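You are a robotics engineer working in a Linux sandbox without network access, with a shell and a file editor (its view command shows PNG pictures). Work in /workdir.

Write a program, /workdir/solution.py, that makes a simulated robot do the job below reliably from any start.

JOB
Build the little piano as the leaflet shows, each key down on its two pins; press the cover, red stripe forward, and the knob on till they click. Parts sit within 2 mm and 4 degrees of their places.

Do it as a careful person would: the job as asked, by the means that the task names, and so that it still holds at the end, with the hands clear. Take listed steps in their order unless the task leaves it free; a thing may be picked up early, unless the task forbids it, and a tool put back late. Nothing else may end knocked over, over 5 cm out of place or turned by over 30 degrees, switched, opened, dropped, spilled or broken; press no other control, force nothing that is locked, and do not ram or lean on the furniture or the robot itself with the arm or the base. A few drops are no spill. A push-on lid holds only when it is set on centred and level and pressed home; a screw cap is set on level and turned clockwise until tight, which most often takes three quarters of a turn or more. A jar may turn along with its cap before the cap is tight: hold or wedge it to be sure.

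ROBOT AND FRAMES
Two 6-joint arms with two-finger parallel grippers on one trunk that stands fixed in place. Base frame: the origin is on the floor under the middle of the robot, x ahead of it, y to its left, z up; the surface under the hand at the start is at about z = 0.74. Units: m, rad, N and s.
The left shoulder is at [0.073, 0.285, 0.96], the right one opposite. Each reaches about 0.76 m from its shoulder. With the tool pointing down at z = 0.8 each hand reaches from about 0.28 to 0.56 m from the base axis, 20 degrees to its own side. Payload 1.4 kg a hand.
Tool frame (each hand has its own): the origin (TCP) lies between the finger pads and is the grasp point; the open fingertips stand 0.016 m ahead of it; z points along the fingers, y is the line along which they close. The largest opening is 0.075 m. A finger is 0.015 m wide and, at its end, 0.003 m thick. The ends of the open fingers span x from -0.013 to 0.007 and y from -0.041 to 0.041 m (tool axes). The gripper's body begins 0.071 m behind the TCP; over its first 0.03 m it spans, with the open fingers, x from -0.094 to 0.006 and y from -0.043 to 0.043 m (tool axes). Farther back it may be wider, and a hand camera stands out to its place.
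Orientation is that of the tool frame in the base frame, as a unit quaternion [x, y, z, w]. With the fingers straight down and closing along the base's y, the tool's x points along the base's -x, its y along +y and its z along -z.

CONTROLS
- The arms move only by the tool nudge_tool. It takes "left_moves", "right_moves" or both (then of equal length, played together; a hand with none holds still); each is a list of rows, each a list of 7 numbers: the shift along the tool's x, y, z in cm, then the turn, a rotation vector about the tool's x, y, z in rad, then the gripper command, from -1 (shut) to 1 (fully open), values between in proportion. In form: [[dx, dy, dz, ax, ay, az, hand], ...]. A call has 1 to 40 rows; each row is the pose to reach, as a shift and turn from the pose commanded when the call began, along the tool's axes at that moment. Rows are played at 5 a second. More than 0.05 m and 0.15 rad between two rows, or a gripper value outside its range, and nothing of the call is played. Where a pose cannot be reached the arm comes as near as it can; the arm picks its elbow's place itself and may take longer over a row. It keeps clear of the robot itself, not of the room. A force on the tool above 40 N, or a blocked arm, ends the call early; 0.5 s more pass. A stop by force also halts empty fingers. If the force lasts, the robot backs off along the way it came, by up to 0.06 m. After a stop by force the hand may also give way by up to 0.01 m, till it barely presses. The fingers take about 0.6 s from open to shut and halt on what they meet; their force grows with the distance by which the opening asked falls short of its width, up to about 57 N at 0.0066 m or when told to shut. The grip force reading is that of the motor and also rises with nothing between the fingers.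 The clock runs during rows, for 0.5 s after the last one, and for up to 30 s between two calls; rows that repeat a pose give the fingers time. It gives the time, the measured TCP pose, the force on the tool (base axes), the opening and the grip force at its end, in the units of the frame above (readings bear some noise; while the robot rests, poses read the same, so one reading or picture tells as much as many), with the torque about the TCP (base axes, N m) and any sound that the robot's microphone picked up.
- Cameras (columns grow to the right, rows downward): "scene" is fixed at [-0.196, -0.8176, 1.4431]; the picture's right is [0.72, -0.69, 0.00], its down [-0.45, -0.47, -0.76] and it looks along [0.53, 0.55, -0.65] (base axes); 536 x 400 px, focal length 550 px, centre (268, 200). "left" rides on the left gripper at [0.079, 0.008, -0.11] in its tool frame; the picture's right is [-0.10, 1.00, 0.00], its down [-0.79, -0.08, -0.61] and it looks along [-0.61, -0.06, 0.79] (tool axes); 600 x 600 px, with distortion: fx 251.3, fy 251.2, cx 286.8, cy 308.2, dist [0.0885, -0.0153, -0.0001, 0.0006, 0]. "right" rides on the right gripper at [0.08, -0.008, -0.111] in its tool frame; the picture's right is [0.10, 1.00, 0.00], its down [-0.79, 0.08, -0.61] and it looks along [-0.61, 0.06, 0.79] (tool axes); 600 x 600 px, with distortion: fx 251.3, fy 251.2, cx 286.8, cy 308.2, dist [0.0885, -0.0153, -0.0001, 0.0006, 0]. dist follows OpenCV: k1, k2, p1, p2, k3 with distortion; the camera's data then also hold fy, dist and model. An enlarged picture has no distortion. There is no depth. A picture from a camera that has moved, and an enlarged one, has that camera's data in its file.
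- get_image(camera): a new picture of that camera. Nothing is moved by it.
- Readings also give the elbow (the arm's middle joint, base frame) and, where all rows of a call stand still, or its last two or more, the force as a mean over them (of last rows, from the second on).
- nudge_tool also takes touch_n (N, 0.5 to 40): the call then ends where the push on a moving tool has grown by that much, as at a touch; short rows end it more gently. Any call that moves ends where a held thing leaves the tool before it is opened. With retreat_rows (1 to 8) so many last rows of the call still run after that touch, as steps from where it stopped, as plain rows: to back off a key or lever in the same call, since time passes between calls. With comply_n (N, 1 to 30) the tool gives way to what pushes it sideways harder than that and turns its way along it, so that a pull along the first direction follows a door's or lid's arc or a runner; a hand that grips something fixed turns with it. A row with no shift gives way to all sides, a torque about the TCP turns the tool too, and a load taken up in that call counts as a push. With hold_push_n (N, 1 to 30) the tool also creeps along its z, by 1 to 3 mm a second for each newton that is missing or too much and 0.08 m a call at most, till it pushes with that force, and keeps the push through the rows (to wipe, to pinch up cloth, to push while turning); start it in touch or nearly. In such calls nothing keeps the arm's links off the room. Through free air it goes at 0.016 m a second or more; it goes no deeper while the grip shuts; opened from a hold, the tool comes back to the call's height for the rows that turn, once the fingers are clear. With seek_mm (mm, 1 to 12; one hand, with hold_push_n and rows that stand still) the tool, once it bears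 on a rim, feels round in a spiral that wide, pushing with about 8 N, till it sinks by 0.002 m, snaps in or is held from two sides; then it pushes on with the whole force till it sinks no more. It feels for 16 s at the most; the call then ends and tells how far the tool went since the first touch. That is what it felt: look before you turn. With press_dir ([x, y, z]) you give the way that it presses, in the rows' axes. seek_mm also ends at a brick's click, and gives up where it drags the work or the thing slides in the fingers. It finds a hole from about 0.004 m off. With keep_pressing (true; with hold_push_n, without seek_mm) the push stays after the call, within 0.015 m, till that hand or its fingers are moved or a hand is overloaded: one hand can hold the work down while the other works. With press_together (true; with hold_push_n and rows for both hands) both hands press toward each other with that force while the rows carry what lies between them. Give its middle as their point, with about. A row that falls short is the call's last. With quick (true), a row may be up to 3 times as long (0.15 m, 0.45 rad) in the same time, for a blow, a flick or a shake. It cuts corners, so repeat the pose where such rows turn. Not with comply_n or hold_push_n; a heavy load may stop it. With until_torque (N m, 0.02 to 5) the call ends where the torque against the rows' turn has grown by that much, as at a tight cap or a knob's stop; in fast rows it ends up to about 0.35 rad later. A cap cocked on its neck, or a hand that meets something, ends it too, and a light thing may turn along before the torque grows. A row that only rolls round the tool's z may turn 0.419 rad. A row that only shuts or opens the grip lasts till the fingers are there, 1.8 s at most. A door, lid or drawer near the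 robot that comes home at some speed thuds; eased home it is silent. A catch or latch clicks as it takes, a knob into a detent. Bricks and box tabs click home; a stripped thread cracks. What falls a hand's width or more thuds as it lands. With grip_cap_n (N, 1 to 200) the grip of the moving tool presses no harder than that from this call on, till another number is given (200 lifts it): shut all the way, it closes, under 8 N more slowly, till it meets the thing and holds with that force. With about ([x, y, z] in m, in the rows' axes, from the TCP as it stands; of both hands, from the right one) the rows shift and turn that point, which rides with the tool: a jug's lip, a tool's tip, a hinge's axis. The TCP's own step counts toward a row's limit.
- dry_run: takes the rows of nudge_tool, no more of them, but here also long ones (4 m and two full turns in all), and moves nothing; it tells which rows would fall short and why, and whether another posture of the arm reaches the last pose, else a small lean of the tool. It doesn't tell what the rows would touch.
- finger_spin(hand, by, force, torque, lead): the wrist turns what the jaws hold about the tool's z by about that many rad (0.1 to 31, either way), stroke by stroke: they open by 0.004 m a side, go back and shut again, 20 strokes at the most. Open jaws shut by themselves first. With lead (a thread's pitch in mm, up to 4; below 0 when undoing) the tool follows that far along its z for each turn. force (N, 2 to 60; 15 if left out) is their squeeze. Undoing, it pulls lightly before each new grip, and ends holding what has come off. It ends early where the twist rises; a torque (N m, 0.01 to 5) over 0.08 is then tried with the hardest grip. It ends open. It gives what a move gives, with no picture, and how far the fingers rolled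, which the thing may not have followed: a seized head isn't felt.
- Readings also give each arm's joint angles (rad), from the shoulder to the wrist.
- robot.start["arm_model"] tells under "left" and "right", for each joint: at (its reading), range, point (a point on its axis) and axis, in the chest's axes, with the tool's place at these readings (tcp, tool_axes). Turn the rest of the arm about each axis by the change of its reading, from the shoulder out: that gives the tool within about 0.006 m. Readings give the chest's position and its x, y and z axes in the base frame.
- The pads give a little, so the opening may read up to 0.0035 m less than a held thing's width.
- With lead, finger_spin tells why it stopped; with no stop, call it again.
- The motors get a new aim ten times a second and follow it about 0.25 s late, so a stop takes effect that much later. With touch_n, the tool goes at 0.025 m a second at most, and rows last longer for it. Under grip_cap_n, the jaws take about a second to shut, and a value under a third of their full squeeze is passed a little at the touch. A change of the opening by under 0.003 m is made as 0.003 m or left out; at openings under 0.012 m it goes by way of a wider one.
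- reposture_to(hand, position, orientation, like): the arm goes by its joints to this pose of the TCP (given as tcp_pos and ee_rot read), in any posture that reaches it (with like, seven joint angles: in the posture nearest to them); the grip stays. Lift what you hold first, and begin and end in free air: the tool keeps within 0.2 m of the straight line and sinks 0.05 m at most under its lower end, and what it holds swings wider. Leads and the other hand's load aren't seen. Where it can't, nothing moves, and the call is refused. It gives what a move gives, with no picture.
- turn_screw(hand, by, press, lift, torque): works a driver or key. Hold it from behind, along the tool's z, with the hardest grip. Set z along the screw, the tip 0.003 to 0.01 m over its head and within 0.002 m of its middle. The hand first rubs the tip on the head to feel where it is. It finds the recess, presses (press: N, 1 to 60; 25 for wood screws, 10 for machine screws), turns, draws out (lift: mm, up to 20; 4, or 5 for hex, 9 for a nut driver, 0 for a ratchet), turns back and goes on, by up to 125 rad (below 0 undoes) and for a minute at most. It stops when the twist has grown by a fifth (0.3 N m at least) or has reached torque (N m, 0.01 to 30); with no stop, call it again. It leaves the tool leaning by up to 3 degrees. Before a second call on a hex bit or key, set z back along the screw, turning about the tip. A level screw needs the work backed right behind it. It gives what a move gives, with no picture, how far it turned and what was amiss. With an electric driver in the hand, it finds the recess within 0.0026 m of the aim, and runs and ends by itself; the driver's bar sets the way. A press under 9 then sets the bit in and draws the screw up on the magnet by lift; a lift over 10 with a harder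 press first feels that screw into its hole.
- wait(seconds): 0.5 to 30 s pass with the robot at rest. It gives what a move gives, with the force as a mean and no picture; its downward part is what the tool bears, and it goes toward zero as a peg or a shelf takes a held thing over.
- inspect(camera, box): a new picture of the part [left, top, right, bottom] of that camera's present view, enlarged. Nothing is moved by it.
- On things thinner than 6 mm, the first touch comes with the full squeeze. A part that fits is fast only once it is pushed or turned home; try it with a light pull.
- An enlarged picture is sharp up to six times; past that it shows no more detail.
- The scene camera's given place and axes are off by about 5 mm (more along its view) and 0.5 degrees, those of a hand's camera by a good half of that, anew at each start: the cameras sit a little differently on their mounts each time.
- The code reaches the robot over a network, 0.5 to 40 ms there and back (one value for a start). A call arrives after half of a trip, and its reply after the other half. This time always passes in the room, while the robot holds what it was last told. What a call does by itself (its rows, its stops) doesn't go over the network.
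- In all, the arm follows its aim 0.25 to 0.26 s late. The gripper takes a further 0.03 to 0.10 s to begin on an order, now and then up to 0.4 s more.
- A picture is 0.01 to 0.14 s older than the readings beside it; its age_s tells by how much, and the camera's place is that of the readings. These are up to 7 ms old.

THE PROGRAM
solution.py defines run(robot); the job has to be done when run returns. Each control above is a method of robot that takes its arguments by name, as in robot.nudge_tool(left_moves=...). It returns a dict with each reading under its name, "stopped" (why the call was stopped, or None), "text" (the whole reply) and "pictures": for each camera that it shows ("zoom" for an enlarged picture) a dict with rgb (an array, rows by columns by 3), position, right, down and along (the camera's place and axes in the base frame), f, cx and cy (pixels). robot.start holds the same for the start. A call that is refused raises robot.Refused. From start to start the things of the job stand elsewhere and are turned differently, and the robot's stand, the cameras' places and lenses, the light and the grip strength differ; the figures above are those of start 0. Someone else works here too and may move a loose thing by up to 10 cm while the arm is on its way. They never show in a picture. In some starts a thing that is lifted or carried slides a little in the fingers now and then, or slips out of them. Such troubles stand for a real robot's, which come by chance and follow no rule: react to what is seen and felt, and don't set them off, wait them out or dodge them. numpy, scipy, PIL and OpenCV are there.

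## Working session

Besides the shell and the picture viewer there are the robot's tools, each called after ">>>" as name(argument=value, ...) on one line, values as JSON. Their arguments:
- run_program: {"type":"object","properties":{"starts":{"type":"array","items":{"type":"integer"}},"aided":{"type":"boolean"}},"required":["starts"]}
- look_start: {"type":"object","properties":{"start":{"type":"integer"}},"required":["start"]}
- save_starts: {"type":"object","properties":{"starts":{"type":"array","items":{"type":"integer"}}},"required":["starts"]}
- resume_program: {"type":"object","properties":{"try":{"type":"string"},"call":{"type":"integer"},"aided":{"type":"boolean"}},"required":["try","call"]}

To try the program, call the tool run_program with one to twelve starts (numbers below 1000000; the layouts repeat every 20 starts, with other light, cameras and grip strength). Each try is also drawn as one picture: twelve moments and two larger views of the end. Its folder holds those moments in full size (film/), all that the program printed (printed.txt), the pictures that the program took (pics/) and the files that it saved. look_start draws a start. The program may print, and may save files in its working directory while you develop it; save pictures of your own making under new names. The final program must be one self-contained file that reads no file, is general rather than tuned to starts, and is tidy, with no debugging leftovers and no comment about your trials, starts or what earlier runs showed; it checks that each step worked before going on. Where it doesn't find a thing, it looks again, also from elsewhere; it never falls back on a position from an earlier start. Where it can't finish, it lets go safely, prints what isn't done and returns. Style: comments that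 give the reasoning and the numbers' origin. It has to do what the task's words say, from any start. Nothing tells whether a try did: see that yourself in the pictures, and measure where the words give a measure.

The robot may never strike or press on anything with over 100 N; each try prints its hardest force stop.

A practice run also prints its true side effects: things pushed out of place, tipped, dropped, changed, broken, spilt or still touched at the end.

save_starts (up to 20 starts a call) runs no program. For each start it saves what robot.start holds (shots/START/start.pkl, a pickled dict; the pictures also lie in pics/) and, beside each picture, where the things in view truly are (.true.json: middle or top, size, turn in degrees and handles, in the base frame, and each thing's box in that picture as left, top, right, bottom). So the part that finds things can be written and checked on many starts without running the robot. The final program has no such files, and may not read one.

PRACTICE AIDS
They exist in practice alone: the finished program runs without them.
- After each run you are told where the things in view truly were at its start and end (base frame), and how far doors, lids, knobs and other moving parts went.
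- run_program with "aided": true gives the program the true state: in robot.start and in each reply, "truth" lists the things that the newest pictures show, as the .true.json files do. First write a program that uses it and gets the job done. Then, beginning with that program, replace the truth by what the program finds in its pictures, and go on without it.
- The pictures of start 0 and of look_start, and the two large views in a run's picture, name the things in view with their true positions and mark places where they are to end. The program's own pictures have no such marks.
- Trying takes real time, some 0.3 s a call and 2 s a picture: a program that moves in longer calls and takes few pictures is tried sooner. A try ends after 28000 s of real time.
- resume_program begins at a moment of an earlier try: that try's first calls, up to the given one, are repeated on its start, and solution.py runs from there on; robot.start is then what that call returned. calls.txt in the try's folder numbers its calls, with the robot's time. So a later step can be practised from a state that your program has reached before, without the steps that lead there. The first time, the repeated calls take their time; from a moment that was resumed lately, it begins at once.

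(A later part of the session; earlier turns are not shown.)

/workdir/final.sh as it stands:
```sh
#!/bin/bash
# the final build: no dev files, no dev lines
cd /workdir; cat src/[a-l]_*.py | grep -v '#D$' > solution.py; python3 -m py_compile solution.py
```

```bash
cd /workdir; cat src/k_build.py src/l_run.py src/y_dev.py src/z_run.py
```

```text
# ----------------------------------------------------------------------------------------
# Bringing a fallen part back, and the job as a whole
# ----------------------------------------------------------------------------------------

FOUND = 0.24                # share of a part's outline that nothing else explains; chance mostly gives less
ALL_SIDES = ((0, 0, 0), (0.9, 0.45, 0), (-0.9, -0.45, 0), (0, 0, 0.65), (1.5, 0, -0.5))    # roll, slant, lean
LEAN_LIMITS = -33 * DEG, 40 * DEG       # of pitch; beyond them the hand's body or camera nears the table
HANDS_APART = 45.           # along a part that both hands hold: a finger's reach along it, and some to spare


class Hold:
    """A grasp on any side of a part, at place along its length. Roll turns it about that; 0 is from above.

    The fingertips reach sink beyond the middle of the part's cross-section.
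    """

    def __init__(self, part, place, roll, heading, pitch=0., sink=3.):
        self.part, self.place, self.roll, self.heading, self.pitch = part, place, roll, heading, pitch
        axis = part.long_axis
        corners = np.vstack([c for c, *_ in part.shape.solids if (c @ axis).min() - 10 < place < (c @ axis).max() + 10])
        middle = (corners.min(0) + corners.max(0)) / 2
        self.middle = shift(*middle + axis * (place - middle @ axis))
        self.grasp = self.middle @ turn(*roll * axis) @ grasp_pose((0, 0, 0), heading, pitch) @ shift(z=sink)
        self.width = np.ptp(corners @ self.grasp[:3, 1])

    def slanted(self, angle):
        return self.middle @ turn(*angle * self.part.long_axis) @ inv(self.middle) @ self.grasp


def headings(part):
    return part.heading + (np.arange(24) * 15 * DEG if part.round else np.array([0, math.pi]))


def holds_on(part):
    """All holds worth trying, each with a cost. The knob is held by its wall, from any direction."""
    if part.round:
        choices = product([0], [0], headings(part), np.arange(-175, 180, 10) * DEG, (3, 0))
    else:
        choices = product((0, -0.15, 0.15, -0.3, 0.3), np.arange(4) * 90 * DEG, headings(part), PITCHES, (3, 0, -4))
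    for offset, roll, heading, pitch, sink in choices:
        place = (part.middle + offset * part.size) @ part.long_axis
        awry = 4 * abs(pitch) if part.round else (pitch / 0.3) ** 2 + 3 * (roll != 0)
        yield awry + (offset / 0.25) ** 2 + 0.4 * (3 - sink), Hold(part, place, roll, heading, pitch, sink)


class Builder(Worker):
    def locate(self, part, point):
        """The pose of a part that lies any way up within 150 mm of point, or None."""
        for _ in range(3):
            views = [view for view in (self.look_at(point, 270., *angles) for angles in ALL_SIDES) if view]
            if len(views) < 2:
                return None
            hunt = Hunt(part, views, self.known + self.phantoms, point)
            merit, T = hunt.best(hunt.bars(self.far + 40))
            log('hunt', part.name, len(views), point, merit, brief(T))  #D
            for view in views: keep('hunt', view, [view.picture], part.name, point, T, self.bed, len(self.piano), [(s.part.name, s.pose) for s in self.loose if s.views > 1])  #D
            if merit < FOUND / 2:
                return None
            point, before = apply(T, part.middle), point
            if np.linalg.norm(point[:2] - before[:2]) < 40:     # else it is seen better from elsewhere
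                break
        hunt.align(T)
        merit, T = hunt.best([T])
        log('located', merit, apply(T, part.middle), T[2, :3] * 100, ['%.2f/%d' % (m, np.linalg.norm(untwist(inv(T) @ P)[3:]) / DEG) for m, P in hunt.tried])  #D
        if merit < FOUND:
            return None
        return hunt.knob_pose(apply(T, part.middle)) if part.round else T

    def fell_home(self, part, seat, T):
        """Whether a part found at T is in its seat. Off its pins, it could not lie as low as it is felt to."""
        errors = hole_errors(part, inv(self.bed @ seat) @ T)
        if np.abs(errors).max() > 7 or tilt_of(T) > 20 * DEG:
            return False
        grasps = [grasp_on(part, backward, pitch) for pitch in PITCHES for backward in range(1 + (part is COVER))]
        arm, grasp = min(product(self.arms, grasps), key=lambda way: self.strain(way[0], self.bed @ seat @ way[1]))
        force, slack = (PRESS + 2, 1.5) if part in PUSH_FITS else (0., 2.5)
        return all(abs(self.feel(arm, part, seat, grasp, point, force)) < slack for point in 0.7 * part.holes)

    def lies_free(self, part, T):
        """Whether a part at T is upright on the floor, with room for the fingers all round."""
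        around = np.vstack([part.outline + (dx, dy, 6) for dx, dy in product((-15, 0, 15), repeat=2)])
        return tilt_of(T) < 15 * DEG and T[2, 3] < LEVEL + 5 and self.relief().gaps(apply(T, around) + (0, 0, 6)).min() > 0

    def best_hold(self, part, T):
        """The arm, hold, tool pose and opening with which the fingers best get at a part at T, or None.

        They may come in up to 24 degrees askew, since the pads set the part square as they shut.
        """
        relief, options = self.relief(), []
        for cost, hold in holds_on(part):
            for slant in (0,) if part.round else np.array([0, 12, -12, 24, -24]) * DEG:
                tool = T @ hold.slanted(slant)
                lean = math.acos(-tool[2, 2]) if not part.round else 2 * abs(tool[2, 1])
                if -tool[2, 2] > math.cos(42 * DEG):
                    options.append((cost + (slant / 0.3) ** 2 + (lean / 0.4) ** 2 + self.random.random(), hold, slant, tool))
        best = (20., None)
        for cost, hold, slant, tool in sorted(options, key=lambda option: option[0]):
            if cost > best[0]:
                break
            for room in (22, 14, 8):
                opening = hold.width + room + 15 * abs(slant)
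                points = hand_points(opening)
                gaps = relief.gaps(apply(tool, np.vstack([points - (0, 0, back) for back in (0, 15, 30)])), True)
                tight = 0.08 * (22 - room) + max(0., 1 - gaps.min()) ** 2
                for arm in self.arms:
                    best = min(best, (cost + tight + self.strain(arm, tool), arm, hold, tool, opening), key=lambda way: way[0])
        if best[1]: log('hold', best[0], best[1].side, best[2].place, np.degrees([best[2].roll, best[2].heading, best[2].pitch]), best[3][:3, 2] * 100, best[2].width, best[4])  #D
        return best[1] and best[1:]

    def push_out(self, part, T):
        """Shoves a part at T toward free room with the shut fingertips."""
        relief, hand, middle = self.relief(), hand_points(0), apply(T, part.middle)
        points = apply(T, skin(part)[0])
        around = np.vstack([points + (dx, dy, 0) for dx, dy in product((-18, 0, 18), repeat=2)])

        def hindrance(move):
            met = max(np.mean(relief.gaps(points + t * move) < -4) for t in np.linspace(0, 1, 8))
            outside = max(0., self.near + 20 - (middle + move)[0], (middle + move)[0] - self.far)
            return (10 * met + np.mean(relief.gaps(around + move) < -4) + 0.02 * outside
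                    + 0.0005 * np.linalg.norm(move) + 0.02 * self.random.random())

        options = []
        for angle in yaw_of(T @ turn(z=part.heading)) + np.arange(24) * 15 * DEG:
            local = apply(inv(flat(*middle, angle)), points)
            behind = apply(flat(*middle, angle), (local[np.abs(local[:, 1]) < 8, 0].min() - 16, 0, 0))
            for length in (30, 60, 90):
                move = apply(turn(z=angle), (length, 0, 0))
                hindered, stroke = 30 * hindrance(move), np.linspace(0, move * (1 + 10 / length), 9)
                for heading, pitch in product(np.arange(4) * 90 * DEG, PITCHES[:3]):
                    start = grasp_pose(behind, angle + heading, pitch)
                    gap = relief.gaps(apply(start, hand) + stroke[:, None], True).min()
                    for arm in self.arms:
                        strain = self.strain(arm, start) + self.strain(arm, shift(*stroke[-1]) @ start)
                        options.append((hindered + max(0., 3 - gap) ** 2 + 3 * abs(pitch) + strain, arm, start, stroke))
        cost, arm, start, stroke = min(options, key=lambda option: option[0])
        log('push', middle, brief(start), stroke[-1], arm.side, cost)  #D
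        if cost > 50:
            raise Stuck("the %s has fallen where the fingers cannot get at it" % part.name)
        self.go(arm, shift(z=HOVER) @ start)
        arm.jaws(0)
        arm.settle(shift(z=25) @ start, TIP, (1.5, 3), 3)
        for move in stroke[::2]:
            arm.glide(shift(*move) @ start, 3.)
            log('   pushed', (apply(arm.tool, TIP) - move - apply(start, TIP))[0], arm.reply[arm.side + '_wrist_force'])  #D
            if np.linalg.norm(apply(arm.tool, TIP) - move - apply(start, TIP)) > 8:      # it has met something heavier
                break
        arm.glide(shift(z=30) @ arm.tool, 4.)
        self.lose(Sighting(part, shift(*move) @ T, 0.))

    def grip(self, arm, hold, tool):
        """Moves in along the fingers to the pose tool and shuts them. False if they meet nothing."""
        arm.glide(tool, 3.)
        log('   at hold', brief(inv(tool) @ arm.tool), arm.halted)  #D
        off = (inv(tool) @ arm.tool)[:3, 3] * (1, 0, 1)
        arm.jaws(hold.width + 1)        # sets the part square before the pads press hard
        return arm.take(hold.part, hold.grasp @ shift(*off))

    def best_meeting(self, giver, hold):
        """A pose between the arms for the held part, and a hold from its top for the other hand there."""
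        taker, part = self.other(giver), hold.part
        place = hold.place + math.copysign(HANDS_APART, part.middle @ part.long_axis - hold.place)
        holds, best = [Hold(part, place, 0., heading) for heading in headings(part)], (0.25, None, None)
        for rotation, z in product(Rotation.random(4000, self.random).as_matrix(), (950, 1020)):
            T = pose(rotation, (330, 0, z)) @ inv(hold.middle)
            given = T @ giver.grasp
            if given[2, 2] > 0.2 or giver.margin(given) < best[0]:
                continue
            for other in holds:
                taken = T @ other.grasp
                apart = (taken - given)[1, 2] * np.sign(giver.base[1])      # each wrist stays on its own side
                room = min(giver.margin(given), taker.margin(taken), taker.margin(taken @ shift(z=-60)), apart - 0.7)
                if room > best[0] and taken[2, 2] < 0.2:
                    best = room, T, other
        log('meeting', best[0], best[1] is not None and [(best[1] @ G)[:3, 2] * 100 for G in (giver.grasp, best[2].grasp)])  #D
        return best[1:]

    def hand_over(self, giver, hold):
        """The other hand takes the held part from its top. Gives its hold, or None if it missed."""
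        taker, (T, new) = self.other(giver), self.best_meeting(giver, hold)
        if T is None:
            return None
        self.park(taker)
        self.rise(giver, CLEAR_HEIGHT + 70)
        giver.move(T @ giver.grasp)
        taker.jaws(new.width + 26)
        tool = giver.tool @ inv(giver.grasp) @ new.grasp
        taker.move(tool @ shift(z=-110))
        taker.move(tool @ shift(z=-40), 15.)
        keep('meet', View(taker), [taker.picture()], hold.part.name, giver.tool @ inv(giver.grasp))  #D
        leaver = giver if self.grip(taker, new, tool) else taker
        log('   taken', taker.width, giver.reply[giver.side + '_wrist_force'], taker.reply[taker.side + '_wrist_force'])  #D
        leaver.part = None
        leaver.jaws(55)
        leaver.glide(leaver.tool @ shift(z=-60), 5.)
        self.park(leaver)
        return new if leaver is giver else None

    def retrieve(self, part, T):
        """Picks up a part that lies at T and lays it on a free spot, as nearly upright as may be.

        A key or the cover is righted by changing hands. The knob is picked with the hand leaning
        one way and set down with it leaning the other, and tips the rest of the way by itself.
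        """
        way = self.best_hold(part, T)
        if not way:
            self.push_out(part, T)
            return
        arm, hold, tool, opening = way
        self.go(arm, shift(z=40) @ tool @ shift(z=-28))
        arm.jaws(opening)
        arm.settle(tool @ shift(z=-28), TIP, (1.5, 3), 3)
        if not self.grip(arm, hold, tool):
            arm.jaws(opening)
            arm.glide(tool @ shift(z=-30), 4.)
            self.lose(Sighting(part, T, 0.))
            self.phantoms.append((part.shape, T))
            return
        log('   gripped', arm.width)  #D
        arm.glide(shift(z=35) @ arm.tool, 4.)
        as_seen = abs(arm.width - hold.width) < 4
        taken = as_seen and hold.roll and self.hand_over(arm, hold)
        if taken:
            arm, hold = self.other(arm), taken
        upright = Hold(part, hold.place, 0., hold.heading, np.clip(hold.pitch, *LEAN_LIMITS)).grasp
        lowest = apply(upright @ inv(arm.grasp), part.shape.corners)[:, 2].min()
        arm.grasp = shift(z=-lowest - 1.5) @ upright        # as if it were upright, with its lowest point as its base
        spot = self.put_aside(arm)
        spot.lead = 0.
        if hold.roll or part.round or not as_seen:      # a new look has to show how it has come to lie
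            self.lose(spot)

    def find_again(self, part, seat):
        """Seeks a part that is not where it was, and makes it fit to be picked. True if it is in its seat."""
        wanted = [part] * (len(self.sightings(part)) + 1)
        places = [seen.middle[:2] for seen in self.loose[::-1] if seen.part is part and seen.views < 2][:3]
        fallen, self.fallen = self.fallen, False
        for points in (places, self.table):
            if not (fallen and points is places) and self.seek(wanted, points):
                return False
            T = next((T for T in (self.locate(part, point) for point in points) if T is not None), None)
            if T is None:
                continue
            if self.fell_home(part, seat, T):
                return True
            if not (self.lies_free(part, T) and self.seek(wanted, [apply(T, part.middle)[:2]])):
                self.retrieve(part, T)
            return False
        if not self.phantoms:
            raise Stuck("the %s is not to be found" % part.name)
        self.phantoms = []
        return False

    def add(self, part, seat):
        """One step of the leaflet."""
        self.clutter, self.phantoms = [], []
        for _ in range(24):
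            try:
                step = self.fetch if self.sightings(part) and not self.fallen else self.find_again
                if step(part, seat):
                    self.piano.append((part.shape, seat))
                    return
            except Slipped:
                arm = next(arm for arm in self.arms if arm.part)
                log('SLIPPED', brief(arm.tool))  #D
                lost, arm.part = Sighting(part, arm.tool @ inv(arm.grasp), 0.), None
                for seen in self.sightings(part):
                    if np.linalg.norm(seen.middle - lost.middle) < 35:      # it was only just being lifted
                        self.lose(seen)
                self.lose(lost)
                arm.jaws(max(arm.width, arm.gripped + 8))
                self.rise(arm, CLEAR_HEIGHT)
                arm.jaws(FULL_OPENING)
        raise Stuck("the %s would not go in" % part.name)

    def withdraw(self):
        """Lays down whatever is still held, and takes both hands away from the work."""
        for arm in self.arms:
            if arm.part:
                with suppress(Stuck, Slipped):
                    self.put_aside(arm)
                arm.part = None
            arm.jaws(max(arm.width, 30))
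            self.park(arm)


def run(robot):
    worker = Builder(robot)
    try:
        worker.calibrate()
        worker.take_stock()
        for part, seat in STEPS:
            worker.add(part, seat)
        print("The piano is built.")
    except (Stuck, robot.Refused) as trouble:
        left = [part.name for part, _ in STEPS[len(worker.piano) - 1:]]
        print("Stopped: %s. Not put on: %s." % (trouble, ", ".join(left)))
    with suppress(robot.Refused):
        worker.withdraw()
import io, os  #D
class Counted:  #D
    def __init__(self, robot, calls=0): self.robot, self.calls = robot, calls  #D
    def __getattr__(self, name):  #D
        f = getattr(self.robot, name)  #D
        if name in ('start', 'Refused'): return f  #D
        def call(**k): self.calls += 1; return f(**k)  #D
        return call  #D
SHARED = [BED, *WHITES, SHARP, COVER, KNOB] + [p.shape for p in (*WHITES, SHARP, COVER, KNOB)]  #D
class Saver(pickle.Pickler):  #D
    def persistent_id(self, o): return 'robot' if isinstance(o, Counted) else next((i for i, s in enumerate(SHARED) if s is o), None)  #D
def checkpoint(w, tag):  #D
    robot = w.arms[0].robot  #D
    state = {**w.__dict__, 'arms': [{**a.__dict__, 'reply': {k: v for k, v in a.reply.items() if k != 'pictures'}} for a in w.arms], 'loose': [s.__dict__ for s in w.loose]}  #D
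    with open('state_%d.pkl' % robot.calls, 'wb') as f: Saver(f).dump((robot.calls, state))  #D
    log('CHECKPOINT', robot.calls, tag)  #D
def restore(cls, robot, data):  #D
    u = pickle.Unpickler(io.BytesIO(data)); u.persistent_load = lambda i: robot if i == 'robot' else SHARED[i]  #D
    robot.calls, state = u.load()  #D
    def make(c, d): o = c.__new__(c); o.__dict__.update(d); return o  #D
    return make(cls, {'clutter': [], 'phantoms': [], 'fallen': False, 'placed': apply(state['bed'], BED_MIDDLE), 'random': np.random.default_rng(0), **state, 'arms': [make(Arm, {'clicks': 0, 'gripped': 0., **a}) for a in state['arms']], 'loose': [make(Sighting, {'rim': 0., 'prised': 0, 'refused': -math.inf, **s}) for s in state['loose']]})  #D
STATE, LAST = None, 15  #D
def run(robot):
    robot = Counted(robot)
    worker = restore(Builder, robot, STATE) if STATE else Builder(robot)
    try:
        try:
            if worker.bed is None:
                worker.calibrate()
                worker.take_stock()
                checkpoint(worker, 'stock')
            for part, seat in STEPS[len(worker.piano) - 1:LAST]:
                checkpoint(worker, part.name)
                worker.add(part, seat)
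            print('built')
        except Stuck as e:
            print(e, len(worker.piano) - 1)
            log('STUCK', e)
        worker.withdraw()
    finally:
        pickle.dump(KEPT, open('kept.pkl', 'wb'))
```

```bash
cd /workdir; cp -r src /tmp/src_065; ./final.sh; awk 'length>120{print FILENAME":"FNR": "length}' solution.py | wc -l; for f in src/[a-l]_*.py; do grep -v '#D$' $f | awk -v f=$f 'length>112{print f": "length": "$0}'; done | wc -l
cat > dev/unused.py <<'E'
import ast,collections,sys
src=open('/workdir/solution.py').read(); t=ast.parse(src)
loads=collections.Counter(); stores=collections.defaultdict(list); aload=collections.Counter(); astore=collections.defaultdict(list)
for n in ast.walk(t):
    if isinstance(n,ast.Name):
        if isinstance(n.ctx,ast.Load): loads[n.id]+=1
    if isinstance(n,ast.Attribute):
        if isinstance(n.ctx,ast.Load): aload[n.attr]+=1
        else: astore[n.attr].append(n.lineno)
for n in t.body:
    if isinstance(n,(ast.FunctionDef,ast.ClassDef)) and not loads[n.name]: print('top unused',n.name)
    if isinstance(n,ast.Assign):
        for m in ast.walk(n):
            if isinstance(m,ast.Name) and isinstance(m.ctx,ast.Store) and not loads[m.id]: print('const unused',m.id)
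    if isinstance(n,(ast.Import,ast.ImportFrom)):
        for a in n.names:
            if not loads[a.asname or a.name]: print('import unused',a.name)
    if isinstance(n,ast.ClassDef):
        for m in n.body:
            if isinstance(m,ast.FunctionDef) and not aload[m.name] and m.name!='__init__': print('method unused',n.name,m.name)
for a,l in astore.items():
    if not aload[a]: print('attr unused',a,l)
tops={n.name for n in t.body if isinstance(n,(ast.FunctionDef,ast.ClassDef))}|{a.asname or a.name for n in t.body if isinstance(n,(ast.Import,ast.ImportFrom)) for a in n.names}
for f in ast.walk(t):
    if isinstance(f,ast.FunctionDef):
        L={m.id for m in ast.walk(f) if isinstance(m,ast.Name) and isinstance(m.ctx,ast.Load)}
        S={m.id for m in ast.walk(f) if isinstance(m,ast.Name) and isinstance(m.ctx,ast.Store)}|{a.arg for a in f.args.args}
        for s in S-L-{'_','self'}: print('local unused',f.name,s)
        for s in S&tops: print('shadow',f.name,s)
import builtins
defined=tops|{m.id for m in ast.walk(t) if isinstance(m,ast.Name) and isinstance(m.ctx,ast.Store)}|{a.arg for a in ast.walk(t) if isinstance(a,ast.arg)}|{f.name for f in ast.walk(t) if isinstance(f,ast.FunctionDef)}|{h.name for h in ast.walk(t) if isinstance(h,ast.ExceptHandler)}|set(dir(builtins))
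print('undefined',set(loads)-defined)
E
python3 dev/unused.py; cat dev/ed.py
```

```text
27
76
top unused run
attr unused expected [242, 298]
attr unused index [242, 296]
attr unused covariance [328]
shadow search product
shadow enlarged box
undefined set()
def sub(f,a,b,n=1):
    f='/workdir/src/'+f.replace('.py','')+'.py'; s=open(f).read(); assert a in s,(f,a); open(f,'w').write(s.replace(a,b,n))
def between(f,a,b,new):
    f='/workdir/src/'+f.replace('.py','')+'.py'; s=open(f).read(); i=s.index(a); j=s.index(b,i) if b else len(s); open(f,'w').write(s[:i]+new+s[j:])
```

```bash
cd /workdir; for f in src/[a-l]_*.py; do grep -v '#D$' $f | awk -v f=$f 'length>120{print f": "length": "$0}'; done; grep -n "downward(" src/*.py; grep -n "\.expected\|\.index\|\.at\b\|\.normal\b\|covariance\|\.points\b" src/*.py | cut -c1-150
```

```text
src/c_fit.py: 122:         strength[shiny], contrast[shiny] = np.linalg.norm(seen[shiny], axis=2), 0.7 * (reach < 3.5 * picture.scale ** 0.7)
src/e_arm.py: 123:         return min((510 - span) / 45, (min((q - LOW).min(), (HIGH - q).min()) - 0.06) / 0.2, (self.clearance(T) + 20) / 45)
src/e_arm.py: 121:             near = np.linalg.norm(errors[:, :2], axis=1).max() < tolerance[0] and abs(errors[:, 2].mean()) < tolerance[1]
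src/f_look.py: 124:         points = apply(spot.pose, [(x, y, 0) for x in np.arange(low[0], high[0], 3) for y in np.arange(low[1], high[1], 3)])
src/f_look.py: 122:         points = points[self.shows(points) & (cast(self.blockers(held), apply(inv(self.camera), points))[1] == 2 * FLOOR)]
src/f_look.py: 123:             merit = cv2.remap(steps, pixels[..., 0], pixels[..., 1], cv2.INTER_LINEAR).sum(1) - 0.03 * np.abs(slides[:, 2])
src/f_look.py: 127:                     tried = [self.fit_lying(COVER, P @ shift(y=dy), others, (0, -12, 12))       # seen aslant, it seems shifted
src/h_plan.py: 129:                         way = Way((pitch / 0.3) ** 2 + (slant / 0.2) ** 2, arm, seen, backward, pitch, slant, bearing - 90 * DEG)
src/h_plan.py: 123:         points = apply(inv(bed), np.vstack([apply(seen.pose, seen.part.outline) for seen in self.loose if seen.views > 1]))
src/h_plan.py: 121:                     effort = 0.4 * self.crowding(T) + 0.003 * np.linalg.norm(middle[:2] - (x, y)) + (yaw + 90 * DEG) ** 2
src/i_work.py: 125:             return view.fit(self.piano, guess, [3, 3, 2, .008, .008, .015], others, WIDE[1:], pivot=pivot, pictures=pictures)
src/i_work.py: 124:             hub = max(end[0], self.near + 135), np.clip(end[1], right, left) if right < left else (left + right) / 2, end[2]
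src/i_work.py: 129:                 cost += (pitch / 0.3) ** 2 + np.mean(strains) + (len(strains) <= len(path)) * (12 - 8 * len(strains) / len(path))
src/i_work.py: 125:             rough = max((view.fit_lying(seen.part, T, self.obstacles, (0, -10, 10)) for T in guesses), key=lambda s: s.score)
src/i_work.py: 121:         starts = view.likely_slips(pictures[0], seen.pose, SHARP.middle, 0.01)[:1] if seen.part is SHARP else [np.eye(4)]
src/i_work.py: 154:         fit = view.fit(seen.part.body, seen.pose, spread, self.obstacles, WIDE[1:] if seen.part in WHITES else NARROW, starts, seen.part.middle, pictures)
src/i_work.py: 123:         tool, side = max(options, key=lambda option: min(0.7, *(arm.margin(rolled(*option, angle)) for angle in (0, 0.6))))
src/i_work.py: 121:             return np.r_[0.6 + slide * along + (0, 0, sink), ((0.01 + swing * across)[:2]), 1e-3 if part.round else 0.01]
src/i_work.py: 128:                        for start in view.likely_slips(pictures[1], guess, pivot, 0.45)[:4]), key=lambda fit: fit.support.prod())
src/i_work.py: 127:             fit = view.fit(part.body, guess, spread(1.5, 0.5, 0.007), self.obstacles, WIDE[1:], pivot=pivot, pictures=pictures)
src/i_work.py: 122:         held, relief, hand = Sighting(arm.part, arm.tool @ inv(arm.grasp), 1.), self.relief(), hand_points(arm.width + 14)
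src/i_work.py: 122:             if np.linalg.norm(errors[:, :2], axis=1).max() < 0.7 + 0.07 * n and np.abs(errors[:, 2] - height).max() < 2.5:
src/j_fallen.py: 121:             moves = np.array([shift(*evidence.camera[:3, :2] @ xy) for xy in product(np.arange(-3, 3.1, 0.5), repeat=2)])
src/j_fallen.py: 127:                 merit += sign * facing * (view.hole_darkness(view.picture, view.camera @ inv(evidence.camera) @ T, 1.4) - 0.07)
src/k_build.py: 123:         return tilt_of(T) < 15 * DEG and T[2, 3] < LEVEL + 5 and self.relief().gaps(apply(T, around) + (0, 0, 6)).min() > 0
src/k_build.py: 125:                     options.append((cost + (slant / 0.3) ** 2 + (lean / 0.4) ** 2 + self.random.random(), hold, slant, tool))
src/k_build.py: 127:                     best = min(best, (cost + tight + self.strain(arm, tool), arm, hold, tool, opening), key=lambda way: way[0])
src/e_arm.py:242:def downward(x, y, z, heading=0., pitch=0.):
src/g_bench.py:42:        rest = downward(260, math.copysign(430, arm.base[1]), 980)
src/c_fit.py:134:        self.expected, self.index, self.facing, self.found = 0, i[:0], np.zeros((0, 2)), np.zeros(0, bool)
src/c_fit.py:135:        self.rows, self.offsets, self.points = np.zeros((0, 6)), np.zeros(0), np.zeros((0, 3))
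src/c_fit.py:188:        self.offsets, self.points, self.index = offsets[found], points[found], i[found]
src/c_fit.py:190:        self.expected, self.at, self.normal, self.found = usable.sum(), at[usable], normal[usable], found[usable]
src/c_fit.py:220:        self.pose, self.covariance = T @ inv(centre), np.linalg.inv(information)
src/j_fallen.py:89:        self.points, self.normals, self.colours = skin(part)
src/j_fallen.py:95:        points, normals = self.points @ turns + poses[:, None, :3, 3], self.normals @ turns
src/j_fallen.py:97:        gains = evidence.at(points, 2 * self.colours + (normals[..., 2] < 0.5), 3)
src/j_fallen.py:98:        return (facing * gains).sum(1) / (len(self.points) / 4)
src/j_fallen.py:102:        gaps = self.relief.gaps(self.points @ poses[:, :3, :3].transpose(0, 2, 1) + poses[:, None, :3, 3])
src/j_fallen.py:147:            moves = self.random.normal(size=(60, 6)) * spread
src/j_fallen.py:163:            gains = [np.maximum(e.at(points, paint, -4), e.at(points, paint + 1, -4)) for e in self.evidence]
src/j_fallen.py:170:        angles = self.random.uniform(0, math.pi, count), self.random.normal(0, 0.12, count)
```

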